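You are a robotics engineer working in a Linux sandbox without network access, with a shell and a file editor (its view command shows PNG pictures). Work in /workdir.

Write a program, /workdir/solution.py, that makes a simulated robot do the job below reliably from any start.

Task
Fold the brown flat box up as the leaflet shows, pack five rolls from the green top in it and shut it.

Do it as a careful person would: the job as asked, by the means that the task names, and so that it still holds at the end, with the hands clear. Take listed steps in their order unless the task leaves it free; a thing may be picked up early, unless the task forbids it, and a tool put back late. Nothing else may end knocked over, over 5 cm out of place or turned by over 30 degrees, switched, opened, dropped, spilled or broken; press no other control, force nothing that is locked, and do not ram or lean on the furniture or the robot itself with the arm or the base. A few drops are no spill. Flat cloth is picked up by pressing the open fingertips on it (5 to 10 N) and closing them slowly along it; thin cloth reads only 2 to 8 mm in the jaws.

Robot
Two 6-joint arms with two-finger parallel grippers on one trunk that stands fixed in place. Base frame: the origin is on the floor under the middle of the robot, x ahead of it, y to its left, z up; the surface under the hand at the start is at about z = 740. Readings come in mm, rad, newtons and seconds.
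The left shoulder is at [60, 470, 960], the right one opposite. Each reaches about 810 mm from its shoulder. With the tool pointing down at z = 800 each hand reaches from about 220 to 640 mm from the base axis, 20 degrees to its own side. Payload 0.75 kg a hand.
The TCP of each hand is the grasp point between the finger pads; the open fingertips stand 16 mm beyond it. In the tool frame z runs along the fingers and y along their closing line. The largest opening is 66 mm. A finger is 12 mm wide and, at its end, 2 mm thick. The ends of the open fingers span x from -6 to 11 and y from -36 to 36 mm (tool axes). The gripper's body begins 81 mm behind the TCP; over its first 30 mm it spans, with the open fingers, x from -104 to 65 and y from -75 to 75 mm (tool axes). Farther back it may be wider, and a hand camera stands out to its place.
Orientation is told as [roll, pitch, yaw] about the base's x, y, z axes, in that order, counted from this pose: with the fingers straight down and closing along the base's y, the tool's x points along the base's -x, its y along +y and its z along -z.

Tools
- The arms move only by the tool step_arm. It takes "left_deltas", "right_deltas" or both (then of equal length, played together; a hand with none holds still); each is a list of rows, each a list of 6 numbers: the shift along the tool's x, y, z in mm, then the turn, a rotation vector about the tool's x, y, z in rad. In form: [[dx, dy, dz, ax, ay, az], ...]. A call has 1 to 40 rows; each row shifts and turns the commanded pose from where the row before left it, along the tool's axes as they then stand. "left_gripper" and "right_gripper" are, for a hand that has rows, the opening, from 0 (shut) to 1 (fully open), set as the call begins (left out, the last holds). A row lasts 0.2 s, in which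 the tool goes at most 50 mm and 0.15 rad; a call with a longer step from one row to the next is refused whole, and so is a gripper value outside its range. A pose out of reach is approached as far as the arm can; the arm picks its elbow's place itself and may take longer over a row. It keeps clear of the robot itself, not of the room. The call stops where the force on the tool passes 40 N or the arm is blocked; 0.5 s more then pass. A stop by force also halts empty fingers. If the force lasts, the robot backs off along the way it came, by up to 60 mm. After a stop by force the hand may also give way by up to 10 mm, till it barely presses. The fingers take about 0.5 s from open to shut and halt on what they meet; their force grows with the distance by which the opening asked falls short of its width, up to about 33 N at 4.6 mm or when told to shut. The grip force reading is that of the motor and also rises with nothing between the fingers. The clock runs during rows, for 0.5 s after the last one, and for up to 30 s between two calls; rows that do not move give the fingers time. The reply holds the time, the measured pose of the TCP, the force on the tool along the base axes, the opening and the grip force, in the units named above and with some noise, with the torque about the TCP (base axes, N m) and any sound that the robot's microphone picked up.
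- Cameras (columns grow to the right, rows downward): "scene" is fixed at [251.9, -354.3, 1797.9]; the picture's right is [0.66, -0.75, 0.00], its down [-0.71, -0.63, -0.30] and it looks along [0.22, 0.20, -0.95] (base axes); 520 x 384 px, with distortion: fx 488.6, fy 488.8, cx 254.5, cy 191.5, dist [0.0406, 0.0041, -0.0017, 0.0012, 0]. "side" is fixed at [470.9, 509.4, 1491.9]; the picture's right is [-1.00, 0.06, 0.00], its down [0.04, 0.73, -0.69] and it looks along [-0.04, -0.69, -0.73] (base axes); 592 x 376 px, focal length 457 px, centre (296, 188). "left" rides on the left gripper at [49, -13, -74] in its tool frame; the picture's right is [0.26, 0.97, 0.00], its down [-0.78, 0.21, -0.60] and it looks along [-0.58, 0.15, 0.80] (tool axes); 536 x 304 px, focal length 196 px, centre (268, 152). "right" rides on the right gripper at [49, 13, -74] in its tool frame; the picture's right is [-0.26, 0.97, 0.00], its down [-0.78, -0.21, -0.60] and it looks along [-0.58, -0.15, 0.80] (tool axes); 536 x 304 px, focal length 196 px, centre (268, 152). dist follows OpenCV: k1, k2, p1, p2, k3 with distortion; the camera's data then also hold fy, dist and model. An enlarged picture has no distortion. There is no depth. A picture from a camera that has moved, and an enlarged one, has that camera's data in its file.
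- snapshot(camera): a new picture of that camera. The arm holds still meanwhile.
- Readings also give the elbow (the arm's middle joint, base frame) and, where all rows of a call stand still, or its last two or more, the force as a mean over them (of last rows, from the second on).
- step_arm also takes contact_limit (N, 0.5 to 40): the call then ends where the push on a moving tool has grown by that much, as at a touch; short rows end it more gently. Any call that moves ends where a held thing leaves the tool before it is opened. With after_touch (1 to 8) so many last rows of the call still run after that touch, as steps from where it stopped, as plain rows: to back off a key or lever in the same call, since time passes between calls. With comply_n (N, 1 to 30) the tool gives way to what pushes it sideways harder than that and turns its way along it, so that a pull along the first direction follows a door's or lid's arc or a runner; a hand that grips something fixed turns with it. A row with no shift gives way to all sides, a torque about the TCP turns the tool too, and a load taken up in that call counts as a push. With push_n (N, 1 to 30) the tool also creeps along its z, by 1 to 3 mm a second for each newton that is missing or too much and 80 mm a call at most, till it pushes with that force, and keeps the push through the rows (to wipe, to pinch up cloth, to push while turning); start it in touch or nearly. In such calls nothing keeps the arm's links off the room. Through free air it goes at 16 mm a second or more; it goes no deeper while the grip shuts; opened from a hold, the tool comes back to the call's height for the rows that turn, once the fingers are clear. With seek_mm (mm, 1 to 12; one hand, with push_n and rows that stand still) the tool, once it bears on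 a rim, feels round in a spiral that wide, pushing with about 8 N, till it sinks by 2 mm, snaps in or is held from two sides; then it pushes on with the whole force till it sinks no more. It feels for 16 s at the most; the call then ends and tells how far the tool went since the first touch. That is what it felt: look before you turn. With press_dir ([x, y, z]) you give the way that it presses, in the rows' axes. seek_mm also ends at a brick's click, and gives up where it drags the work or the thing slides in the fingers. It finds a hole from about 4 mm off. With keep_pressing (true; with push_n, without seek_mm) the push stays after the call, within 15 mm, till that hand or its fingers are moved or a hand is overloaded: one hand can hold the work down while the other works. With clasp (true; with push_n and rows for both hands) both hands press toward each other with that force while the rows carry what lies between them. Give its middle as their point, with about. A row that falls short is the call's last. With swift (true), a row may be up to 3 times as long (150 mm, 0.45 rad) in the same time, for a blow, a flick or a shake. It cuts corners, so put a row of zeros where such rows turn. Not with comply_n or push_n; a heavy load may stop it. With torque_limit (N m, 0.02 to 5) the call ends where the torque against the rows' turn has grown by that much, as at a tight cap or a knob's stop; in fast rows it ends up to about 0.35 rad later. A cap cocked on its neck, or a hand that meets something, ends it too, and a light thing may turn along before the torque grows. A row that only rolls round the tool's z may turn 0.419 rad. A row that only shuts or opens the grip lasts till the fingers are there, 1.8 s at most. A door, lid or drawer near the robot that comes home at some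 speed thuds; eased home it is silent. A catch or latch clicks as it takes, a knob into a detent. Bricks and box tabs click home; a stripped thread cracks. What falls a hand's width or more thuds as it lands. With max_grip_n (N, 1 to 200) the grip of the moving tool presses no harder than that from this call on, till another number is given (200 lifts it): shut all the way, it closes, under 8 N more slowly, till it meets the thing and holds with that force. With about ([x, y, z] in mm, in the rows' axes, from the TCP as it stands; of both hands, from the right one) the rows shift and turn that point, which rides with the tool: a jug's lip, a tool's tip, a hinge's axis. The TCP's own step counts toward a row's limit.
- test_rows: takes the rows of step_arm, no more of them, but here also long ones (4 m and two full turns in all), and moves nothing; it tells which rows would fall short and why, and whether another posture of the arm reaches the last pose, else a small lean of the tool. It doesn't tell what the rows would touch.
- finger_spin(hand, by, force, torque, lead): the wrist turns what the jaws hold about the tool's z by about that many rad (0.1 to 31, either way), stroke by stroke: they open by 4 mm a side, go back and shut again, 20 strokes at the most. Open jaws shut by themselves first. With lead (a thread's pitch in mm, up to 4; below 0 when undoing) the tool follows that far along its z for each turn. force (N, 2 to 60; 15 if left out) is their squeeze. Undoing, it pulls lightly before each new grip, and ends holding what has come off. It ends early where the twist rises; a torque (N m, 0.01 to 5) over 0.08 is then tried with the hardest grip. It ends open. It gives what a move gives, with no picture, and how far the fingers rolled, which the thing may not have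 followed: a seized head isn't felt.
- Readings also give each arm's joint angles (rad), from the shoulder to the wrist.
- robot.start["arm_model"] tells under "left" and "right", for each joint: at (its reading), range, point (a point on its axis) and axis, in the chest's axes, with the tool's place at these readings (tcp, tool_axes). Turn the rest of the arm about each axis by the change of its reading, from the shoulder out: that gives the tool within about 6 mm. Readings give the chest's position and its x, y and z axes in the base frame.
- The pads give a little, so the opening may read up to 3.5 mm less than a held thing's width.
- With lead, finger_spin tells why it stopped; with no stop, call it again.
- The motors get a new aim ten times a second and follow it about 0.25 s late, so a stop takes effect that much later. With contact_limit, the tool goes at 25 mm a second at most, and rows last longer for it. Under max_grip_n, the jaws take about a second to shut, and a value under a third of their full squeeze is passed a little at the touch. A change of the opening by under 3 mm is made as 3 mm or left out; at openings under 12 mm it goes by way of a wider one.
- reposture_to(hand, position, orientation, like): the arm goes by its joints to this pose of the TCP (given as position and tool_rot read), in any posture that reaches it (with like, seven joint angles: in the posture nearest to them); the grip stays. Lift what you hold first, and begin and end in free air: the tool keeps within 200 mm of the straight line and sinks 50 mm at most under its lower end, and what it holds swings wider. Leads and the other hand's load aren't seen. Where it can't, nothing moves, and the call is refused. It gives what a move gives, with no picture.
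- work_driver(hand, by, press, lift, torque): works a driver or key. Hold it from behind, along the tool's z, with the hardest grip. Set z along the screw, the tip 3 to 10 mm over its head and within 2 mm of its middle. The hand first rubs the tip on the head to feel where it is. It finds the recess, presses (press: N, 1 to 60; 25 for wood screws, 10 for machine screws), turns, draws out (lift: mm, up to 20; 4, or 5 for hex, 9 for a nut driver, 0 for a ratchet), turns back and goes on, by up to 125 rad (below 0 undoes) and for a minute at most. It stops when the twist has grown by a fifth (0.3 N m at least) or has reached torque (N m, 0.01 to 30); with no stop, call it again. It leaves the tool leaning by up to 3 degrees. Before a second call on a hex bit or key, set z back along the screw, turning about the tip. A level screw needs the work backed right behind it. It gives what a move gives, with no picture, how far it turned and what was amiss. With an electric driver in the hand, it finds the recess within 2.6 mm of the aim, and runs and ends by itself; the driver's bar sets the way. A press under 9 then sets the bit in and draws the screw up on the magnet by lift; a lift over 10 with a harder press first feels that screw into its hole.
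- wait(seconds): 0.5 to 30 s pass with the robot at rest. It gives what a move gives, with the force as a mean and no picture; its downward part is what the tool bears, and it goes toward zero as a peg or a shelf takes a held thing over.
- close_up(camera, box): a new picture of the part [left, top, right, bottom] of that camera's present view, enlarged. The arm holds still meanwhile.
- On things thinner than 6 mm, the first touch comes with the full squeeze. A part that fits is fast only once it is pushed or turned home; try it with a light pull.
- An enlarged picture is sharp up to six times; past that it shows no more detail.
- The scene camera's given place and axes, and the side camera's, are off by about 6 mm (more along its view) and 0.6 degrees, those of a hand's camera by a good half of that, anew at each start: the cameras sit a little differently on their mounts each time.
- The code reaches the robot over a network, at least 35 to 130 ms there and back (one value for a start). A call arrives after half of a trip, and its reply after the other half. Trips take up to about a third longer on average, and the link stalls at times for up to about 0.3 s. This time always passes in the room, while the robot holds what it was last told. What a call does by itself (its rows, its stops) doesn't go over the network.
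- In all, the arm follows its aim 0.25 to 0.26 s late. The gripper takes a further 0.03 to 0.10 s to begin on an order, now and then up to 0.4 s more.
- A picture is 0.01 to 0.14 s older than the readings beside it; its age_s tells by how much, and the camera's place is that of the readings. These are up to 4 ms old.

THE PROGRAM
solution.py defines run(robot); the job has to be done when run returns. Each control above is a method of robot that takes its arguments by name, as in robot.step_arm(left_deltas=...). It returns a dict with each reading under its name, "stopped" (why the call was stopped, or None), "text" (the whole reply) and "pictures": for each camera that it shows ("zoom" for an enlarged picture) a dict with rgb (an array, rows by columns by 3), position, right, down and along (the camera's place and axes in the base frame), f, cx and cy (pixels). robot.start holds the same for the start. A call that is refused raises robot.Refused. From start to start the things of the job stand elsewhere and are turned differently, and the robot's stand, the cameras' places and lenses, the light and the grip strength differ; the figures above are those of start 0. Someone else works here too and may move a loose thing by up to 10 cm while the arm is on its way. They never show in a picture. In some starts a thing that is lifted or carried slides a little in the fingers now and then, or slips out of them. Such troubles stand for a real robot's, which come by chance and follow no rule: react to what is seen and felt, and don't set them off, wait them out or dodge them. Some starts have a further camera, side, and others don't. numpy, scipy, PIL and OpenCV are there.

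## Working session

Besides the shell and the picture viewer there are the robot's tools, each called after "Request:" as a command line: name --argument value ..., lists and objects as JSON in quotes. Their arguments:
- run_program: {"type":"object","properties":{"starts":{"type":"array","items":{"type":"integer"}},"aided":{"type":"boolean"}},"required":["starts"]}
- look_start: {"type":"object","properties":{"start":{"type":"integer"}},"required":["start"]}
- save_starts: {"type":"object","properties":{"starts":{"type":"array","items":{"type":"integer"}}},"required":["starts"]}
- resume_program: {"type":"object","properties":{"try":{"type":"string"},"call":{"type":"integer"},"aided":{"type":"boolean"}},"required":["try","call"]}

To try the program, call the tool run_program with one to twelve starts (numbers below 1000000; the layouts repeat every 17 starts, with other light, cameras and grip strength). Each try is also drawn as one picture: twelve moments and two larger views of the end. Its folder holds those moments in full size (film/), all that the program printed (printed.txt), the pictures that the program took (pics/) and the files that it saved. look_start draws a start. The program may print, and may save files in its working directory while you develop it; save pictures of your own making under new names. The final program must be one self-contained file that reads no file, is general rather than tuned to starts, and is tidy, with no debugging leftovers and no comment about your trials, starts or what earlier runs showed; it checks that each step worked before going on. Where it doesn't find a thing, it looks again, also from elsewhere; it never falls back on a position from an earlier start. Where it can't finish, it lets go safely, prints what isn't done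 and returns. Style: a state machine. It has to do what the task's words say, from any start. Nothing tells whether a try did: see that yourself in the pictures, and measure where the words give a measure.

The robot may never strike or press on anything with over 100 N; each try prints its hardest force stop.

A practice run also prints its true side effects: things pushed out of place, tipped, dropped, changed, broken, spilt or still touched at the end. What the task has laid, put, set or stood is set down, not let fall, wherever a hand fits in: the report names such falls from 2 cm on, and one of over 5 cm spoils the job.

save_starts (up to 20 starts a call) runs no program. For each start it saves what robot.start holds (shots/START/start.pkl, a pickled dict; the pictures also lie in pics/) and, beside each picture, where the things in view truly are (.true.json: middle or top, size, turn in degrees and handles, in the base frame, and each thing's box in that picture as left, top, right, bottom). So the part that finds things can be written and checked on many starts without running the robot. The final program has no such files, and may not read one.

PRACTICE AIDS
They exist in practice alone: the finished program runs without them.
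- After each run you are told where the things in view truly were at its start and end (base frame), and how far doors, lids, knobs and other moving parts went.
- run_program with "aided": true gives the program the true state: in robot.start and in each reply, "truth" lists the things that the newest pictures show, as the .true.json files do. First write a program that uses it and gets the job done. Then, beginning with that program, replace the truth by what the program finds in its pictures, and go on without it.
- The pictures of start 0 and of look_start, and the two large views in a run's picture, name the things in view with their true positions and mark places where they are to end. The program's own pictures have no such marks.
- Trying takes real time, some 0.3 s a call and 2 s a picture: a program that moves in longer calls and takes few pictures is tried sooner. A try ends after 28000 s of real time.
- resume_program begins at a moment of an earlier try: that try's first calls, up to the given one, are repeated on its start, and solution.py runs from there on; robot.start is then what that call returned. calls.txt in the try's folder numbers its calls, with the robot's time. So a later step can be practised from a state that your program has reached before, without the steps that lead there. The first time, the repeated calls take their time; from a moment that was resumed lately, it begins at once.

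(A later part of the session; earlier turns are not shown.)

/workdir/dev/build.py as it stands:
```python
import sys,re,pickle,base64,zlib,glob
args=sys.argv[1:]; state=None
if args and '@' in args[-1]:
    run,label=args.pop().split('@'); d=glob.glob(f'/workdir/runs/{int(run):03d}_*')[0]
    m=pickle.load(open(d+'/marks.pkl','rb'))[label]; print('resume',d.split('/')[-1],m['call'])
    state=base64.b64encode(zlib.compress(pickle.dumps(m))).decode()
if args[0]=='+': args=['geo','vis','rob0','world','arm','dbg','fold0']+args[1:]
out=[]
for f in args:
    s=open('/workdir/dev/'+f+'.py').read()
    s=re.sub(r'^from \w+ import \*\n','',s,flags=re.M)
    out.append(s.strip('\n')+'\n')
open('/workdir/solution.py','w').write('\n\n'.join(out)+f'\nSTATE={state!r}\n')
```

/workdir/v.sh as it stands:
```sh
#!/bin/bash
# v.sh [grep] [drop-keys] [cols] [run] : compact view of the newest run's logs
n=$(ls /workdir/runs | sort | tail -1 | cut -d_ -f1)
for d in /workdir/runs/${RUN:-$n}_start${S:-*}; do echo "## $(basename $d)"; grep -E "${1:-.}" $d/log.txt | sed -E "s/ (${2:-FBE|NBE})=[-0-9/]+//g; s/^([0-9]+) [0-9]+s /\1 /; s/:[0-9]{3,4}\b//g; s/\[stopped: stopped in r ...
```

```bash
cd /workdir && cat src/6_job.py
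```

```text
# ------------------------------------------------------------------------------------------------------------- job

PARKED = {"left": frame(DOWN, (300, 430, 1000)), "right": frame(DOWN, (300, -600, 1000))}
SIDES_PLACE = on_table(420, -255)
FOLDING_PLACE = on_table(395, -85)
ROLL_AREA = (210, -240), (750, 390)
LOOKOUTS = (500, 230), (360, 200), (220, 240), (430, 30), (270, 70), (400, -130)
ROLL_SEATS = ((48, -43), (-48, -43), (48, 37), (-48, 37), (0, -3))
EARS = {end: [f"{side} {end} ear" for side in ("near", "far")] for end in ("back", "front")}
EAR_SWEEP = 168
LOCKING_HOLD, ABOVE_SLOTS = -57, 22
OVER_ROLLS, OVER_WALLS, BEFORE_BOX = 27, 62, 145
LID_FLAPS = {"near wing": (93, 165), "far wing": (93, 165), "tuck": (55, 125)}
LOCKED = {**front_folds(90, 180), "near side": 89, "far side": 89, "near front ear": 90, "far front ear": 90}
OPEN_FRONTS = [front_folds(front, lip) for front in range(0, 67, 6) for lip in range(0, 73, 8)]
OPEN_FRONTS += [{"front": front, "rim": rim, "inner": inner}
                for front in range(30, 67, 6) for rim in (20, 36, 50) for inner in (44, 56, 68)]
FRONT_OPTIONS = OPEN_FRONTS + [front_folds(90, 180)]
LOCK_OPTIONS = [{**LOCKED, **option, "near side": 76, "far side": 76} for option in OPEN_FRONTS] + [LOCKED]
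LIP_OPTIONS = [{"rim": rim, "inner": inner} for rim in range(30, 81, 10) for inner in range(10, 81, 10)]
LID_GUESSES = [{"back": back, "lid": lid} for back, lid in ((0, 0), (24, 0), (45, 15), (52, 47), (88, 90))]
LID_OPTIONS = [{"back": back, "lid": lid} for back in range(0, 91, 6) for lid in range(0, 97, 6)]


def options_for(name):
    return [{name: fold} for fold in range(0, 101, 3)]


class Job:
    """The state machine. Each state does one step, checks it and gives the next state."""

    def __init__(self, robot):
        self.robot, self.world = robot, World()
        self.left, self.right = (Hand(name, robot, self.world) for name in ("left", "right"))
        self.left.other, self.right.other = self.right, self.left
        self.scene = View("scene", robot.start["pictures"]["scene"])
        self.rolls, self.green, self.packed = [], None, []
        self.pinning, self.packing_place = None, None

    # ---- looking

    def park(self, *hands):
        for hand in hands or (self.left, self.right):
            if apart(hand.goal, PARKED[hand.name])[0] > 20:
                hand.travel(PARKED[hand.name], OPEN, above=230)

    def scene_view(self, points=None):
        """A picture from the scene camera, enlarged to the part that holds the points if there are any."""
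        if points is None:
            picture = self.robot.snapshot(camera="scene")["pictures"]["scene"]
        else:
            self.scene.pose = self.world.camera(self.scene)
            at = self.scene.project(points)
            part = np.clip([*at.min(0), *at.max(0)], 0, [*self.scene.size] * 2)
            picture = self.robot.close_up(camera="scene", box=[int(v) for v in part])["pictures"]["zoom"]
        view = View("scene", picture, self.scene.cast)
        view.pose = self.world.camera(view)
        return view

    def box_view(self):
        return self.scene_view(apply(self.world.box(), level_grid((-190, -360), (191, 221), 20, 40).reshape(-1, 3)))

    def locate(self, yaws, guesses=({},)):
        """Finds the box anywhere in the scene camera's picture, with the best of some guesses at its folds."""
        self.park()
        view = self.scene_view()
        near = self.world.x[:2] if self.world.x[:2].any() else vec(450, -200)
        found = [(*find_box(view, {**self.world.folds(), **guess}, near, yaws), guess) for guess in guesses]
        place, quality, guess = max(found, key=lambda entry: entry[1])
        if quality < 0.3:
            raise Setback("the box is not in the picture")
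        for index, (value, sigma) in enumerate(zip(place, (20, 20, 0.06))):
            self.world.reset(index, value, sigma)
        self.world.expect(guess, 8)
        self.world.see(view)

    def observe(self, hand, options=(), slack=4.0, earlier=()):
        """Looks at the box with a hand's camera; it may have slid by about `slack` since the last look."""
        view = hand.look()
        for mm, reach in ((slack, 12), (10, 40)):
            self.world.loosen(mm, mm / 4)
            if self.world.see(view, options, reach, earlier):
                break
        else:
            raise Setback("the box does not look as expected")
        if hand.cast is None:
            hand.cast = view.cast
        return view

    def look_from(self, hand, pose, options=(), slack=4.0, above=110, earlier=()):
        pose = within_reach(hand.name, pose)
        if pose is None:
            raise Setback("the box is out of reach")
        hand.travel(pose, OPEN, above)
        return self.observe(hand, options, slack, earlier)

    def calibrate(self, hand, centre, views):
        """Looks at the box in several postures, which tells how far off the arm's joints read."""
        for offset, toward, tilt, spin in views:
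            tip = apply(self.world.box(), centre) + offset
            back = unit((SHOULDER[hand.name] - tip) * (1, 1, 0))
            while spare_reach(hand.name, pointing(tip, toward, tilt, spin)) < 20:
                tip = tip + 10 * back
            self.look_from(hand, pointing(tip, toward, tilt, spin), slack=0.3)

    def views_of_top(self, points):
        """Pictures of the top: the scene camera's, then the left hand's from one place after another."""
        self.park()
        yield self.scene_view(points)
        for x, y in LOOKOUTS:
            self.left.travel(within_reach("left", pointing(vec(x, y, TABLE_Z + 220))), OPEN)
            yield self.left.look()

    def list_rolls(self):
        """Finds the rolls on the green top and maps where the top is free."""
        grid, wanted = level_grid(*ROLL_AREA, 5, TABLE_Z), ROLLS - len(self.packed)
        self.rolls, green = [], np.zeros(grid.shape[:2], bool)
        for view in self.views_of_top(grid[::10, ::10].reshape(-1, 3)):
            if len(self.rolls) < wanted:
                self.rolls += [roll for roll in find_rolls(view, *ROLL_AREA) if not self.in_box(roll)
                               and all(np.linalg.norm(roll - other) > 45 for other in self.rolls)]
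            card, seen = view.from_above(view.card, grid)
            green |= (card < -0.3) & seen
            if view.name != "scene" and len(self.rolls) >= wanted:
                break
        for roll in self.rolls:
            green |= np.linalg.norm(grid[..., :2] - roll, axis=2) < ROLL_RADIUS + 14
        green = cv2.morphologyEx(green.astype(np.uint8), cv2.MORPH_CLOSE, np.ones((3, 3), np.uint8))
        margin = 5 * cv2.distanceTransform(green, cv2.DIST_L2, 5)
        self.green = [grid[margin > least][:, :2] for least in (ROLL_RADIUS + 10, ROLL_RADIUS - 2)]

    def rolls_in_box(self):
        view = self.look_from(self.left, self.world.box() @ pointing(vec(-40, 85, 125), -70, 5))
        middle = self.world.x[:2]
        return [roll for roll in find_rolls(view, middle - 110, middle + 110, TABLE_Z + CARD, 1.0)
                if self.in_box(roll)]

    def box_is_at(self, place, mm, degrees):
        return np.less(apart(self.world.box(), place), (mm, degrees)).all()

    def in_box(self, point):
        return is_in(self.world.box(), point)

    # ---- holding and shifting the box

    def stand_by(self, hand):
        """Takes a hand to its own side of the box, out of the other one's way."""
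        end = -1 if hand is self.right else 1
        hand.travel(self.world.box() @ pointing(vec(0, 200 * end, 110), -90 * end, 20))

    def pin(self, hand):
        """Holds the base down with a hand's open fingertips, leaning away from the other hand."""
        if self.pinning is hand:
            return
        self.unpin()
        end = -1 if hand is self.right else 1

        def pose(height):
            return self.world.box() @ pointing(vec(0, 68 * end, height + 2.3), -90 * end, 28, 180)

        self.stand_by(hand.other)
        hand.travel(pose(90), 46, settle=1, tolerance=3)
        hand.move([pose(10)], step=25, settle=1)
        self.pinning = hand
        hand.send(hand.plan([pose(2)], 4, 0.1) + hand.plan([pose(1)], 0.3, 0.1, 22))

    def unpin(self):
        hand, self.pinning = self.pinning, None
        if hand:
            start = hand.goal
            hand.send(hand.plan([up(5) @ start], 2, 0.1) + hand.plan([up(95) @ start], 30, 0.1))

    def drag_blank(self):
        """Shifts and turns the flat blank, with the fingertips pressed on it, until its near side lies handy."""
        hand = self.right
        for _ in range(4):
            turned = on_table(*self.world.x[:2], np.clip(self.world.x[2], -0.15, 0.5))
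            least_x = apply(turned, np.vstack(list(CORNERS.values())))[:, 0].min()
            by = max(266 - apply(turned, vec(-160, 0, 0))[0], min(200 - least_x, 0))
            askew = apart(turned, self.world.box())[1] > 9
            if -30 < by < 10 and not askew:
                return

            def pose(height, k=0.0):
                held = pointing(vec(0, -230 if askew else -40, height))
                return between(self.world.box(), shift(by, 0, 0) @ turned, k) @ held

            self.look_from(hand, pose(70))
            hand.move([pose(10)], step=20)
            hand.send(hand.plan([pose(2)], 4, 0.1) + hand.plan([pose(1)], 0.5, 0.1, 10)
                      + hand.plan([pose(1, k) for k in (0.3, 0.6, 1)], 12, 0.05, 10)
                      + hand.plan([pose(5, 1)], 2, 0.1) + hand.plan([pose(70, 1)], 30, 0.1))
            self.locate(self.world.x[2] + np.radians(np.arange(-60, 61, 4)))

    def bring(self, goal, mm=14, degrees=4):
        """Slides the box by its near side wall until it stands at the goal."""
        hand = self.right
        for _ in range(3):
            if self.box_is_at(goal, mm, degrees):
                return
            self.unpin()
            self.park(self.left)
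            across, fold = Across(hand, "near side"), max(self.world.fold("near side"), 84)

            def pose(width, lift=0.0):
                return up(lift) @ across.middle(36 * xz(fold) - HALF * EZ, fold - 90, width)

            hand.travel(pose(40, 45), 40)
            self.observe(hand)
            hand.move([pose(40)], step=15, settle=1)
            hand.push([pose(2)], 0)
            start = self.world.box()
            path = [between(start, goal, k) @ inverse(start) @ pose(2, 1.5) for k in np.linspace(0, 1, 6)]
            hand.push(path + [up(-1.5) @ path[-1]], step=20, twist=0.06)
            self.world.moved_to(goal)
            hand.set_width(40, rows=1)
            hand.move([pose(40, 70)])
            self.observe(hand, slack=8)
        raise Setback("the box does not come to its place")

    def hold_front(self, along, lean, height):
        """Takes the locked front wall in the left hand's jaws."""
        hand = self.left
        across = Across(hand, "front", along, lean)
        hand.travel(across.middle(vec(-3.5, 0, 75), 0, 36), 36)
        self.observe(hand)
        hand.move([across.middle(vec(-3.5, 0, height), 0, 36)], step=15, settle=1)
        hand.set_width(0)
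        if not 5 < hand.width < 14:
            raise Setback("the front wall is not in the jaws")

    def let_front_go(self):
        self.left.push([self.left.goal] * 2, 34, FULL_GRIP)
        self.left.move([up(65) @ self.left.goal])

    # ---- folding

    def measure_flap(self, across, name):
        """Gives a flap's fold, seen from high up outside its crease and from inside."""
        views = []
        for out, height, back, slack in ((10 if name == "tuck" else 50, 190, 50, 12), (-55, 110, 60, 0.5)):
            pose = across.middle(vec(out, 0, height), 0, OPEN) @ shift(back, 0, 0)
            views.append(self.look_from(across.hand, pose, options_for(name), slack, earlier=views))
        return self.world.fold(name)

    def fold_flap(self, name, enough, last):
        """Folds a flap over with the right hand, pass by pass, until it stays up by itself."""
        hand, reached, outer = self.right, 0.0, 0.0
        for _ in range(10):
            across = Across(hand, name, FLAP_ALONG[name])
            if self.measure_flap(across, name) >= enough - (6 if reached > last - 5 else 0):
                return
            work = FlapPass(across, name, outer)
            hand.move([work.over(70), work.over()], work.width)
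            self.observe(hand, slack=0.5)
            work = FlapPass(across, name, outer)
            work.land()
            reached = work.fold(last)
            outer = np.clip(outer + (-0.25 if work.slid else 0.4), -0.5, 1.2)
            self.world.expect({name: max(rest_after(reached), work.start)}, 10)
            self.world.expect({part: max(self.world.fold(part), 0) for part in carried_by([name]) - {name}}, 1.5)
        raise Setback(f"the {name} does not stay up")

    def sweep_ear(self, hand, name):
        """Turns an ear in, far past its place. The finger pushes low, so that the side wall doesn't give instead."""
        def pose(fold):
            return ear_pose(hand, name, fold)

        astride = ear_pose(hand, name, 0, OPEN, 32)
        hand.travel(up(65) @ astride, OPEN)
        self.observe(hand, slack=1)
        hand.move([up(10) @ ear_pose(hand, name, 0, OPEN, 32)], step=20, settle=1, tolerance=2)
        hand.push([ear_pose(hand, name, 0, gap=6)], 20, step=4, settle=1)
        for folds in np.split(np.linspace(0, EAR_SWEEP, 18), 6):
            hand.push([pose(fold) for fold in folds], step=6)
        hand.push([pose(EAR_SWEEP + 6)], step=8)
        hand.push([pose(fold) for fold in np.linspace(EAR_SWEEP, 75, 6)] + [up(75) @ pose(75)], step=15)
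        self.world.expect({name: 85, PANELS[name][0]: 72}, 6)

    def turn_ears_in(self, hand, end):
        self.bring(FOLDING_PLACE, 20, 6)
        self.pin(hand.other)
        for name in EARS[end]:
            for _ in range(3):
                if self.world.fold(name) > 72:
                    break
                self.sweep_ear(hand, name)
                self.look_from(hand, self.world.box() @ ear_view(name), options_for(name))
            else:
                raise Setback(f"the {name} does not stay in")

    def look_at_front(self):
        """Gives the folds of the front wall and of its lip, the rim with the inner wall."""
        across = Across(self.left, "front")
        self.look_from(self.left, across.outer(vec(75, 0, 120), -5) @ shift(45, 0, 0), FRONT_OPTIONS)
        return max(self.world.fold("front"), 0), max(self.world.fold("rim") + self.world.fold("inner"), 0)

    def lift_front(self, front, lip):
        """Goes under the raised lip and carries the front wall upright."""
        hand = self.left
        across = Across(hand, "front")

        def outer(point):
            return across.outer(point, -35)

        depth = min((lip_point(front, lip, 57.5)[2] - 2) / sin(50), 32)
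        path = [lip_point(wall, edge, 57.5) - depth * xz(max(wall + edge, 50))
< truncated lines 308-581 >
...> 46
        hand.set_width(60, rows=1)
        hand.move([up(70) @ pose])
        if not held:
            raise Setback("the roll has slipped from the jaws")

    def shift_roll(self, hand, index, allowed, cost):
        """Carries a roll low over the top to the best of the allowed spots that is free."""
        others = self.rolls[:index] + self.rolls[index + 1:]
        spots = [spot for area in self.green for spot in sorted(filter(allowed, area), key=cost)
                 if all(np.linalg.norm(spot - other) > 63 for other in others)]
        self.rolls[index] = self.carry(hand, self.rolls[index], spots, others)

    @staticmethod
    def is_aside(point, margin=0):
        return (point - margin > (270, 165)).all() and np.linalg.norm(point - SHOULDER["left"][:2]) + margin < 650

    def put_aside(self, index):
        """Brings a roll on the top to the left, off the place where the box is folded and near the left hand."""
        left, right = (np.linalg.norm(self.rolls[index] - SHOULDER[name][:2]) for name in ("left", "right"))
        hand = self.right if left > max(right, 680) else self.left
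        self.park(hand.other)
        if min(left, right) > 700:
            self.shift_roll(hand, index, lambda spot: np.linalg.norm(spot - SHOULDER[hand.name][:2]) < 665,
                            lambda spot: np.linalg.norm(spot - self.rolls[index]))
        if hand is self.right:
            self.shift_roll(hand, index, lambda spot: spot[0] > 330, lambda spot: np.linalg.norm(spot - (380, -10)))
            self.park(hand)
        self.shift_roll(self.left, index, lambda spot: self.is_aside(spot, 12),
                        lambda spot: 5 * abs(spot[1] - 210) + spot[0])

    # ---- states

    def survey(self):
        self.locate(np.radians(np.arange(-180, 180, 4)))
        self.calibrate(self.right, vec(0, -70, 0), (((-60, -50, 115), 80, 0, 0), ((-20, 70, 95), 110, 20, -90),
                                                    ((-100, 40, 95), -140, 18, -130)))
        self.park(self.right)
        self.calibrate(self.left, vec(0, 150, 0), (((-20, 90, 115), -80, 20, 0), ((-90, 70, 95), -60, 15, -45),
                                                   ((20, 70, 90), -70, 35, 50)))
        return "clear"

    def clear(self):
        for _ in range(3):
            self.list_rolls()
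            if len(self.rolls) < ROLLS:
                raise Setback(f"only {len(self.rolls)} rolls are to be seen")
            if all(self.is_aside(roll) for roll in self.rolls):
                return "near_side"
            for index in sorted(range(len(self.rolls)), key=lambda i: -self.rolls[i][1]):
                if not self.is_aside(self.rolls[index]):
                    self.put_aside(index)
        raise Setback("the rolls do not stay aside")

    def near_side(self):
        self.park(self.left)
        if self.world.fold("near side") < 30:
            self.drag_blank()
        self.fold_flap("near side", 78, 148)
        return "far_side"

    def far_side(self):
        self.bring(SIDES_PLACE)
        self.fold_flap("far side", 78, 148)
        return "lip"

    def lip(self):
        self.bring(SIDES_PLACE, 35, 12)
        self.fold_flap("rim", 20, 64)
        return "back_ears"

    def back_ears(self):
        self.turn_ears_in(self.right, "back")
        return "front_ears"

    def front_ears(self):
        self.turn_ears_in(self.left, "front")
        return "front_wall"

    def front_wall(self):
        self.bring(FOLDING_PLACE, 30, 10)
        if not self.pinning:
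            self.stand_by(self.right)
        for _ in range(4):
            front, lip = self.look_at_front()
            if lip > 150:
                self.unpin()
                self.right.travel(self.world.box() @ pointing(vec(88, -60, 110), 90, 24, 180))
                self.hold_front(LOCKING_HOLD, -22, ABOVE_SLOTS)
                return "lock"
            if front > 26:
                return "lip_over"
            self.pin(self.right)
            self.lift_front(front, max(lip, 15))
        raise Setback("the front wall does not stay up")

    def lip_over(self):
        self.roll_lip_over()
        self.push_lip_down()
        return "lock"

    def lock(self):
        if self.clicks < 2:
            self.press_tabs_home()
        self.let_front_go()
        front, lip = self.look_at_front()
        if front < 84 or lip < 150 or self.clicks < 2:
            raise Setback("the front wall has not locked")
        self.world.expect(LOCKED, 1)
        self.press_rim_level()
        return "lid_flaps"

    def lid_flaps(self):
        self.park(self.left)
        for name, (enough, last) in LID_FLAPS.items():
            if self.world.fold(name) < enough - 6:
                self.bring(on_table(418, -110), 60 if name != "near wing" or self.world.x[0] > 408 else 8, 10)
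                self.fold_flap(name, enough, last)
        return "to_rolls"

    def to_rolls(self):
        if self.packing_place is None:
            self.packing_place = on_table(395, min([60] + [roll[1] - 148 for roll in self.rolls]))
        if self.box_is_at(self.packing_place, 40, 12):
            return "back_wall"
        if self.world.x[1] < -60:
            self.bring(FOLDING_PLACE, 50, 10)
            self.stand_by(self.right)
        near_trunk = apply(self.world.box(), vec(0, 82, 0))[0] < 360
        self.hold_front(*((25, 0) if near_trunk else (-40, -22)), 30)
        start, held = self.world.box(), self.left.goal
        self.left.push([up(1) @ between(start, self.packing_place, k) @ inverse(start) @ held for k in (0.3, 0.6, 1)],
                       step=15, settle=1)
        self.world.moved_to(self.packing_place)
        self.let_front_go()
        self.observe(self.left)
        if not self.box_is_at(self.packing_place, 30, 10):
            raise Setback("the box does not come to the rolls")
        return "back_wall"

    def back_wall(self):
        view = self.look_at_lid()
        if self.world.fold("back") < 15:
            blocking = [name for name in EARS["back"]
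                        if self.world.see(view, options_for(name), 6) and self.world.fold(name) < 79]
            self.hold_front(0, 0, 14)
            for name in blocking:
                self.sweep_ear(self.right, name)
                self.world.expect(LOCKED, 1)
            self.crease_back()
            self.let_front_go()
            self.look_at_lid()
        if self.world.fold("back") < 15:
            raise Setback("the lid does not stay off the top")
        self.park(self.right)
        return "pack"

    def crease_back(self):
        """Tips the empty box forward, goes under the lid and raises it once, so that it stays off the top."""
        left, right = self.left, self.right
        across, box, held = Across(right, "back"), self.world.box(), left.goal
        right.travel(across.inner(vec(250, 0, 40), -45, 20), 20, above=150)

        def tipped(angle):
            return box @ about(vec(0, 83, 0), turn_deg(-EX, angle)) @ inverse(box) @ held

        left.push([tipped(angle) for angle in (5, 10, 17)], twist=0.06)
        right.push([paddle(across, back, lid, width=20) for back, lid in ((14, 0), (20, 2), (25, 4))], step=16)
        left.push([tipped(angle) for angle in (12, 6, 0)], twist=0.06, press=3)
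        rise = (33, 7), (42, 9), (52, 11), (62, 12), (72, 12), (80, 12)
        right.push([paddle(across, back, lid, width=20) for back, lid in rise], step=14)
        right.push([paddle(across, back, lid, width=20) for back, lid in rise[-2::-1] + ((22, 3), (12, 0))]
                   + [across.inner(vec(260, 0, 45), -45, 20)], step=20)
        self.world.expect({"back": 24, "lid": 0}, 8)

    def look_at_lid(self):
        pose = self.world.box() @ pointing(vec(-150, -170, 200), 20, 5)
        return self.look_from(self.right, pose, LID_OPTIONS, above=200)

    def pack(self):
        for _ in range(2 * ROLLS):
            inside = self.rolls_in_box()
            seats = {seat: apply(self.world.box(), vec(*seat, 0))[:2] for seat in ROLL_SEATS}
            self.packed = [seat for seat in self.packed
                           if any(np.linalg.norm(seats[seat] - roll) < 14 for roll in inside)]
            if len(self.packed) == ROLLS:
                return "shut"
            strays = [roll for roll in inside if all(np.linalg.norm(seats[seat] - roll) >= 14 for seat in self.packed)]
            if not (strays or self.rolls):
                self.list_rolls()
            if not (strays or self.rolls):
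                raise Setback("a roll is missing")
            seat = next(seat for seat in ROLL_SEATS if seat not in self.packed)
            for roll in strays or self.rolls:
                others = [other for other in inside + self.rolls if other is not roll]
                if self.plan_carry(self.left, roll, [seats[seat]], others):
                    break
            else:
                if not strays:
                    self.put_aside(0)
                    continue
            self.rolls = [other for other in self.rolls if other is not roll]
            self.carry(self.left, roll, [seats[seat]], others)
            self.packed.append(seat)
        raise Setback("the rolls do not stay in their places")

    def shut(self):
        self.look_at_lid()
        back, lid = self.world.fold("back"), self.world.fold("lid")
        if back + lid > 174:
            return "check"
        if lid < 25 and not self.box_is_at(self.packing_place, 45, 15):
            return "to_rolls"
        front, behind = Across(self.left, "front"), Across(self.right, "back")
        self.look_from(self.left, poke(front, 125, 80, -35))
        self.left.move([poke(front, 100, 42), poke(front, 83, 42)], 0, step=12, settle=1)
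        self.right.travel(behind.inner(vec(260, 0, 45), -45, 20), 20, above=200)
        if lid < 25:
            self.swing_lid_up(behind, back + 0.7 * lid - 9)
        else:
            self.push_back_wall_up(behind, back, lid)
        for rise in (36, 30, 25):
            reached = self.lower_lid(behind, rise)
        if reached > 33:
            raise Setback("the lid's wings do not go in")
        self.tuck_in(front, behind, reached)
        for rise in (7, 3):
            self.lower_lid(behind, rise)
        off = paddle(behind, 90, 84, 48)
        self.right.send(self.right.plan([off], 1, 0.1) + self.right.plan([off @ shift(0, 0, -70)], 20, 0.1))
        self.world.expect({"back": 88, "lid": 90, "tuck": 88, "near wing": 88, "far wing": 88,
                           "near back ear": 90, "far back ear": 90}, 2)
        return "check"

    def check(self):
        hand = self.left

        def pose(height):
            return self.world.box() @ pointing(vec(0, 55, height), 0, 0, 90)

        self.park(self.right)
        for least in (-9, 3, 6):
            self.look_from(hand, self.world.box() @ pointing(vec(-30, 150, 110), -70, 10), LID_OPTIONS)
            gap = 180 - self.world.fold("back") - self.world.fold("lid")
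            if gap > 14:
                break
            if gap < least:
                self.park()
                return "done"
            hand.travel(pose(100), 50)
            hand.move([pose(90)], step=10, settle=1)
            hand.push([pose(60), pose(54)], step=4, press=2 + max(least, 0), settle=2)
            hand.send(hand.plan([pose(60)], 2, 0.1) + hand.plan([pose(110)], 25, 0.1))
        raise Setback("the lid does not stay shut")

    def let_go(self):
        """Sets down what is carried, opens both hands and lifts them clear."""
        self.pinning = None
        for hand in (self.left, self.right):
            hand.drop_plans()
            back, hand.taken_at = hand.taken_at, None
            if back is not None and hand.width > 46:
                hand.travel(up(30) @ back, above=90)
                self.set_down(hand, back)
            elif hand.pose[2, 3] < TABLE_Z + 130:
                hand.set_width(min(max(hand.width + 12, 30), OPEN), grip=FULL_GRIP)
                hand.move([hand.pose @ shift(0, 0, -75)], step=15)

    def recover(self, unsure):
        """Lets go, finds the box again and measures the folds that were being worked on."""
        self.let_go()
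        guesses = LID_GUESSES if LID_OPTIONS in unsure else [{}]
        self.locate(self.world.x[2] + np.radians(np.arange(-45, 46, 3)), guesses)
        if unsure:
            view = self.box_view()
            for options in unsure:
                self.world.see(view, options, reach=24)


Step = collections.namedtuple("Step", "words retry unsure")
STEPS = {
    "survey": Step("finding the box", "survey", []),
    "clear": Step("putting the rolls aside", "clear", []),
    "near_side": Step("folding up the near side", "near_side", [options_for("near side")]),
    "far_side": Step("folding up the far side", "far_side", [options_for("far side")]),
    "lip": Step("creasing the front wall's lip", "lip", [FRONT_OPTIONS]),
    "back_ears": Step("turning in the back ears", "back_ears", [options_for(ear) for ear in EARS["back"]]),
    "front_ears": Step("turning in the front ears", "front_ears", [options_for(ear) for ear in EARS["front"]]),
    "front_wall": Step("folding up the front wall", "front_wall", [FRONT_OPTIONS]),
    "lip_over": Step("folding the lip over", "front_wall", [LOCK_OPTIONS]),
    "lock": Step("locking the front wall", "front_wall", [LOCK_OPTIONS]),
    "lid_flaps": Step("folding the lid's flaps", "lid_flaps", [options_for(flap) for flap in LID_FLAPS]),
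    "to_rolls": Step("bringing the box to the rolls", "to_rolls", []),
    "back_wall": Step("creasing the back wall", "to_rolls", [LID_OPTIONS]),
    "pack": Step("packing the rolls", "to_rolls", []),
    "shut": Step("shutting the lid", "shut", [LID_OPTIONS, options_for("tuck")]),
    "check": Step("pressing the lid home", "shut", [LID_OPTIONS, options_for("tuck")]),
}
TRIES = 6
TROUBLES = Setback, ArithmeticError, ValueError, cv2.error


def work_through(job, state):
    """Goes from state to state until the job is done or a step has failed too often; gives the last state."""
    setbacks, failed = collections.Counter(), None
    while state != "done" and max(setbacks.values(), default=0) < TRIES:
        try:
            if failed:
                job.recover(STEPS[failed].unsure)
            failed = None
            state = getattr(job, state)()
        except (*TROUBLES, job.robot.Refused) as trouble:
            failed = failed or state
            print(f"Setback in {STEPS[failed].words}: {trouble}")
            setbacks[failed] += 1
            state = STEPS[failed].retry
    return state


def run(robot):
    job = Job(robot)
    state = work_through(job, "survey")
    if state == "done":
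        print("The box is folded, packed with five rolls and shut.")
        return
    for retreat in (job.let_go, job.park):
        with contextlib.suppress(*TROUBLES, robot.Refused):
            retreat()
    print("Not done:", ", ".join(step.words for step in list(STEPS.values())[list(STEPS).index(state):]))
```

```bash
cd /workdir && sed -n 305,585p src/6_job.py
```

```text
        depth = min((lip_point(front, lip, 57.5)[2] - 2) / sin(50), 32)
        path = [lip_point(wall, edge, 57.5) - depth * xz(max(wall + edge, 50))
                for wall, edge in ((front, lip), (front, 35), (front + 5, 50))]
        hand.travel(outer(path[0] + vec(45, 0, 25)), OPEN)
        hand.move([outer(path[0] + vec(20, 0, 1)), outer(path[0] + vec(4, 0, 0))], step=10, settle=1)
        rise = ((10, 45, 20), (20, 42, 14), (35, 38, 14), (50, 36, 14), (65, 36, 14), (80, 36, 14), (94, 36, 14))
        path += [lip_point(*stage) for stage in rise if stage[0] > front + 5]
        hand.push([outer(point) for point in path], step=5)
        back = lip_point(70, 30, 14), lip_point(50, 25, 14), lip_point(45, 22, 14, 25), lip_point(45, 22, 70, 45)
        hand.push([outer(point) for point in back], step=10)
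        self.world.expect(front_folds(40, 24), 10)
        self.world.expect({name: self.world.fold(name) - 5 for name in ("near side", "far side")}, 6)

    def hold_side(self, name, press=0):
        """Takes a side wall in the right hand's jaws and holds it a little past upright."""
        hand, box = self.right, self.world.box()
        hand.travel(side_pose(box, name, 30, 90, 9, 45), 48, above=90)
        hand.move([side_pose(box, name, 30, 90, 9)], step=15, settle=1)
        hand.push([side_pose(box, name, 30, 90, 4)] + [side_pose(box, name, 30, 94)] * 2, 0)
        if press:
            hand.push([side_pose(box, name, 29.5, 94)], step=0.2, press=press)

    def let_side_go(self, name):
        hand, box = self.right, self.world.box()
        hand.push([side_pose(box, name, 30, 92)])
        hand.set_width(30, rows=1)
        hand.move([side_pose(box, name, 30, 90, 0, 50)])

    def roll_lip_over(self):
        """Pushes the front wall up against the ears, turns its lip inward and sets the sides upright."""
        hand = self.left
        across, lip = Across(hand, "front", -35, -10), self.world.fold("rim") + self.world.fold("inner")

        def pose(point, roll, width):
            return across.inner(point + 3 * xz(roll), roll, width)

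        def fold_to(stages, width):
            hand.push([pose(lip_point(wall, edge, 33), roll, width) for wall, edge, roll in stages], width,
                      step=4, settle=1, tolerance=2)

        hand.travel(pose(vec(140, 0, 45), -42, 4), 4, above=150)
        self.unpin()
        self.hold_side("near side", press=7)
        if lip < 60:
            hand.move([pose(vec(122, 0, 22), -42, 4)], step=15, settle=1)
            hand.push([pose(vec(90, 0, 24), -42, 4), pose(lip_point(30, lip, 33), -42, 4)], step=6)
            fold_to(((45, lip, -44), (65, max(lip, 25), -42), (85, max(lip, 30), -36)), 4)
            fold_to(((92, max(lip, 40), -32), (92, 60, -30)), 50)
            fold_to(((92, 82, -28),), 50)
        else:
            hand.move([across.outer(vec(140, 0, 40), -42), across.outer(vec(70, 0, 24), -42)], OPEN, step=15, settle=1)
            hand.push([across.outer(vec(1, 0, 28), -42)], step=4, settle=1)
            hand.push([across.outer(vec(1, 0, 36), -28, 46)], 46, step=4)
        self.let_side_go("near side")
        self.hold_side("far side")
        self.let_side_go("far side")
        self.world.expect({**LOCKED, **front_folds(90, 82)}, 3)
        self.observe(self.right, LIP_OPTIONS)

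    def push_lip_down(self):
        """Leads the inner wall down to the front wall; where its edge jams, the jaws are rolled to lift it."""
        hand = self.left
        across, press = Across(hand, "front", LOCKING_HOLD), 3.0

        def lead(fold, roll, r):
            point = lip_point(90, fold, r) + 3 * xz(roll) * np.clip((150 - fold) / 40, 0, 1)
            top = vec(HALF, 0, WALL) - point
            width = max(top[0] / cos(roll), top @ xz(roll - PAD_SLOPE))
            pose = across.inner(point, roll, width, np.interp(roll, (-20, 0), (-10, -22)))
            hand.push([pose], width if fold < 180 else 0, FULL_GRIP, step=4, twist=0.06, press=press,
                      at=-across.side * width / 2 * (fold < 150))
            return np.clip(press + 0.35 * (hand.pose[2, 3] - pose[2, 3]), -2, 9)

        def squeeze():
            width = max(hand.width + 6, 16)
            hand.push([across.inner(vec(-3.5 - width / 2, 0, ABOVE_SLOTS), 0, width, -22)], width, twist=0.06,
                      settle=1, tolerance=4)
            hand.set_width(0, rows=3)

        for stage in ((92, -25, 36), (112, -20, 37), (130, -14, 38), (145, -8, 39), (160, -3, 40), (180, 0, 40)):
            press = lead(*stage)
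        squeeze()
        for _ in range(2):
            if hand.width > 13:
                for stage in ((154, 6, 50), (160, 14, 52), (180, 14, 52)):
                    press = lead(*stage)
                squeeze()
        if hand.width > 13:
            raise Setback("the inner wall does not come to the front wall")

    def press_tabs_home(self):
        """Presses on the ridge of the two front walls while the left hand works them, until the tabs click."""
        hand = self.right

        def pose(y, z):
            return self.world.box() @ pointing(vec(88, y + 0.6, z + 0.5), 90, 26, 202)

        def on_ridge():
            return hand.pose[2, 3] > pose(80, 51)[2, 3]

        self.world.expect(LOCKED, 0.5)
        self.world.expect({"rim": 70, "inner": 110}, 4)
        for y in (79, 82, 76):
            self.look_from(hand, pose(66, 100), slack=8)
            hand.move([pose(y, 63)], 0, step=6, settle=3, tolerance=1.5)
            hand.send(hand.plan([pose(y, 57)], 1.5, 0.1) + hand.plan([pose(y, 56)], 0.3, 0.1, 6))
            for z, press in ((55, 15), (54.7, 19), (54.4, 22)):
                if on_ridge() and self.clicks < 2:
                    with contextlib.suppress(Setback):
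                        hand.push([pose(y, z)], step=0.15, press=press)
                if on_ridge() and self.clicks < 2:
                    self.work_walls()
            hand.drop_plans()
            hand.move([hand.pose @ shift(0, 0, -back) for back in (2, 4, 60)], step=15)
            if self.clicks >= 2:
                break
        hand.move([pose(20, 115)])

    def work_walls(self):
        """Rolls the jaws that hold the two front walls, which drags the inner one down, and takes a new grip."""
        hand, held = self.left, self.left.goal
        for roll in (6, 12):
            hand.push([about(held[:3, 3], turn_deg(self.world.box()[:3, 0], roll)) @ held], twist=0.03, press=4)
            if self.clicks >= 2:
                return
        hand.push([hand.goal] * 2, 20)
        hand.push([held], twist=0.08)
        hand.set_width(0, rows=3)

    def press_rim_level(self):
        """The tabs click before they are fully in their slots; a steady press on the rim sends them home."""
        hand = self.right

        def pose(z):
            return self.world.box() @ pointing(vec(0, 76.5, z), 90, 8, 180)

        self.park(self.left)
        self.look_from(hand, pose(110))
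        hand.move([pose(70)], 30, step=12, settle=2)
        with contextlib.suppress(Setback):
            hand.send(hand.plan([pose(57)], 3, 0.1) + hand.plan([pose(55.5)], 0.3, 0.1, 10))
            for _ in range(4):
                hand.push([pose(55.5)] * 10, press=np.clip(hand.press + 0.5 * (31 - hand.force), 4, 22))
        hand.send(hand.plan([pose(60)], 2, 0.1) + hand.plan([pose(110)], 25, 0.1))
        self.observe(hand)

    @property
    def clicks(self):
        return self.left.clicks + self.right.clicks

    # ---- lid

    def swing_lid_up(self, across, low):
        """Goes under the open lid and carries it over the upright back wall."""
        hand = self.right
        hand.move([paddle(across, low, 0, width=20)], step=16)
        rise = [stage for stage in ((25, 4), (33, 7), (42, 9), (52, 11), (62, 12), (72, 12), (82, 12), (90, 13))
                if stage[0] > low + 5]
        hand.push([paddle(across, *stage, width=np.interp(stage[0], (25, 55), (20, OPEN))) for stage in rise], OPEN,
                  step=14)
        for stages in (((22, 122), (29, 100), (35, 76)), ((40, 58), (46, 53))):
            hand.push([paddle(across, 90, lid, at) for lid, at in stages], step=8, settle=1)

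    def push_back_wall_up(self, across, back, lid):
        """Sets the back wall upright under a lid that is folded already, and slides one finger up onto the lid."""
        hand = self.right
        path = [across.inner(44 * xz(fold) + 4.5 * EX, -45, 20) for fold in np.linspace(back - 30, 91, 6)]
        hand.move([shift(*across.frame[:3, 0] * 50) @ path[0], path[0]], step=25, settle=1)
        hand.push(path, step=5, settle=1)
        hand.push([across.inner(vec(3, 0, WALL + 2), -45, 20)], step=3)
        for at, width in ((8, 20), (22, 35), (36, 50), (50, OPEN)):
            hand.push([paddle(across, 90, lid + 4, at, width)], width, step=5)

    def lower_lid(self, across, rise):
        """Presses the lid down, as hard as its wings need, until it is open by this angle; gives the angle reached."""
        hand, goal, press = self.right, paddle(across, 90, 90 - rise, 48), self.right.press
        fingertip = TIP - across.side * OPEN / 2 * EY
        for _ in range(4):
            hand.push([goal], step=3, press=press, at=-across.side * OPEN / 2)
            miss = (apply(hand.pose, fingertip) - apply(goal, fingertip)) @ across.frame[:3, :3] @ xz(90 - rise)
            if miss < 1.5 or press >= 18:
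                break
            press = min(press + 0.6 * miss, 18)
        return rise + math.degrees(miss / 48)

    def tuck_in(self, front, behind, rise):
        """Holds the tuck flap bent in while the lid comes down, until its end is behind the front wall."""
        hand, tuck = self.left, self.world.fold("tuck")
        hand.move([poke(front, 115, 50), poke(front, 115, 105), poke(front, *tuck_face(rise, tuck, 32, 10))],
                  step=15, settle=1)
        for folds in ((tuck, 80, 100), (118,)):
            hand.push([poke(front, *tuck_face(rise, fold, 32)) for fold in folds], step=6, settle=1)
        for aim, fold, r in ((20, 118, 30), (16, 114, 27), (12, 108, 22)):
            rise = max(self.lower_lid(behind, aim), 12)
            hand.push([poke(front, *tuck_face(rise, fold, r))], step=4)
        hand.move([poke(front, 100, 68), poke(front, 130, 100)], step=15)

    # ---- rolls

    def plan_carry(self, hand, roll, spots, others):
        """The least tilted poses to take a roll and to put it on the first of the spots within reach, or None."""
        for tilt in range(0, 53, 4):
            take = roll_hold(hand.name, roll, tilt, others, self.world.box())
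            for spot in () if take is None else spots:
                put = roll_hold(hand.name, spot, tilt, others, self.world.box())
                if put is not None:
                    return take, put, spot
        return None

    def carry(self, hand, roll, spots, others):
        """Takes a roll, carries it no higher than it must and sets it down on one of the spots; gives that spot."""
        aimed = None
        for _ in range(5):
            plan = self.plan_carry(hand, roll, spots, others)
            if plan is None:
                raise Setback("a roll cannot be carried to its place")
            take, put, spot = plan
            if aimed is not None and np.linalg.norm(roll - aimed) < 20:
                break
            hand.travel(up(42) @ take @ shift(12, 0, -18), OPEN, above=100)
            seen = find_rolls(hand.look(), roll - 110, roll + 110, floor_at(self.world.box(), roll), 1.0)
            others = [nearest(seen, other, 25) for other in others]
            seen = [found for found in seen if all(np.linalg.norm(found - other) > 25 for other in others)]
            if not seen:
                raise Setback("a roll is not where it was")
            aimed, roll = roll, nearest(seen, roll)
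        else:
            raise Setback("a roll does not stay where it is")
        hand.move([up(50) @ take, up(22) @ take], settle=2, tolerance=2.5)
        hand.push([take], step=15)
        if hand.pose[2, 3] > take[2, 3] + 9:
            raise Setback("something is in the fingers' way")
        hand.settle(1, 2.5)
        hand.set_width(0)
        if not 48 < hand.width < 57:
            raise Setback("the roll is not in the jaws")
        high = up(hand.pose[2, 3] - take[2, 3])
        hand.taken_at, put = high @ take, high @ put
        if self.world.fold("front") > 45 and not self.in_box(roll):
            self.pass_side_wall(hand)
        if self.in_box(spot) and not self.in_box(roll):
            self.lift_over_wall(hand, put, spot)
        else:
            hand.travel(up(OVER_ROLLS) @ put, above=OVER_ROLLS + 23, settle=1, tolerance=2)
        self.set_down(hand, put)
        return spot

    def pass_side_wall(self, hand):
        """Takes a roll that stands beside the box along its wall to the front, clear of the corner."""
        box = self.world.box()
        x, y, _ = apply(inverse(box), hand.goal[:3, 3])
        if y < BEFORE_BOX - 5 and abs(x) > 100:
            way = box[:3, :3] @ vec(math.copysign(8, x), BEFORE_BOX - y, OVER_ROLLS)
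            hand.travel(frame(pos=way) @ hand.goal, above=OVER_ROLLS + 23)

    def lift_over_wall(self, hand, put, spot):
        """Brings a roll low up to the box, sees that the box is still there and lifts the roll over the front wall."""
        box = self.world.box()
        local = apply(inverse(box), vec(*spot, 0))

        def pose(y, z):
            return frame(pos=box[:3, :3] @ vec(-0.4 * local[0], y - local[1], z)) @ put

        hand.travel(pose(BEFORE_BOX, OVER_ROLLS), above=OVER_ROLLS + 23)
        view = self.box_view()
        if outline_clash(view, self.world.box_in(view), panel_frames(self.world.folds())) > 0.5:
            raise Setback("the box has been moved")
        over = [pose(140, OVER_WALLS - 8), pose(130, OVER_WALLS), pose(12, OVER_WALLS), pose(12, OVER_ROLLS)]
        hand.move(over + [up(OVER_ROLLS) @ put], step=40, settle=1, tolerance=2)

    @staticmethod
    def set_down(hand, pose):
        hand.move([up(1) @ pose], step=15, settle=1)
        if hand.pose[2, 3] > pose[2, 3] + 11:
            raise Setback("something is in the roll's way")
        hand.taken_at, held = None, hand.width > 46
        hand.set_width(60, rows=1)
        hand.move([up(70) @ pose])
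        if not held:
            raise Setback("the roll has slipped from the jaws")
```

```bash
cd /workdir && cp -r src src_151 && cat build.py && cat sum.sh && ./build.py dev truth=0 setbacks=8
```

```text
#!/usr/bin/env python3
"""build.py final | dev [RUN@label] [K=V ...]"""
import sys,glob,pickle,base64,zlib,os
args=sys.argv[1:]
parts=[open(f).read().strip('\n') for f in sorted(glob.glob('/workdir/src/[0-9]_*.py'))]
src='\n\n\n'.join(parts)+'\n'
open('/workdir/tmp/sol.py','w').write(src)
if not args: sys.exit()
if args[0]=='dev':
    state=None; opts={}; ms=[]
    for a in args[1:]:
        if '=' in a: k,v=a.split('=',1); opts[k]=v
        elif '@' in a:
            run,label=a.split('@'); run,_,st=run.partition('/'); d=glob.glob(f'/workdir/runs/{int(run):03d}_'+(f'start{st}' if st else '*'))[0]
            marks=pickle.load(open(d+'/marks.pkl','rb'))
            key=[k for k in marks if k==label] or [k for k in marks if k.startswith(label)]
            m=marks[key[0]]; print('resume',d.split('/')[-1],key[0],m['call'])
            ms.append(m); state=base64.b64encode(zlib.compress(pickle.dumps(ms))).decode()
    src+=f'\n\nSTATE={state!r}\nOPTS={opts!r}\n'+open('/workdir/src/dev.py').read()
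    if 'extra' in opts: src+='\n\n'+open('/workdir/src/'+opts['extra']+'.py').read()
open('/workdir/solution.py','w').write(src)
#!/bin/bash
# sum.sh : setbacks and end of the newest batch
./v.sh "SETBACK|SHOT|Error|Trace" "FBE|NBE|NFE|FFE" 400 | sed -E 's/stopped in row ([0-9]+) \((left|right) hand\): the force[^;]*; the commanded pose is now the measured one/FORCE \2/; s/!!! SETBACK/!/; s/\[\[.*//' | cut -c1-170
```

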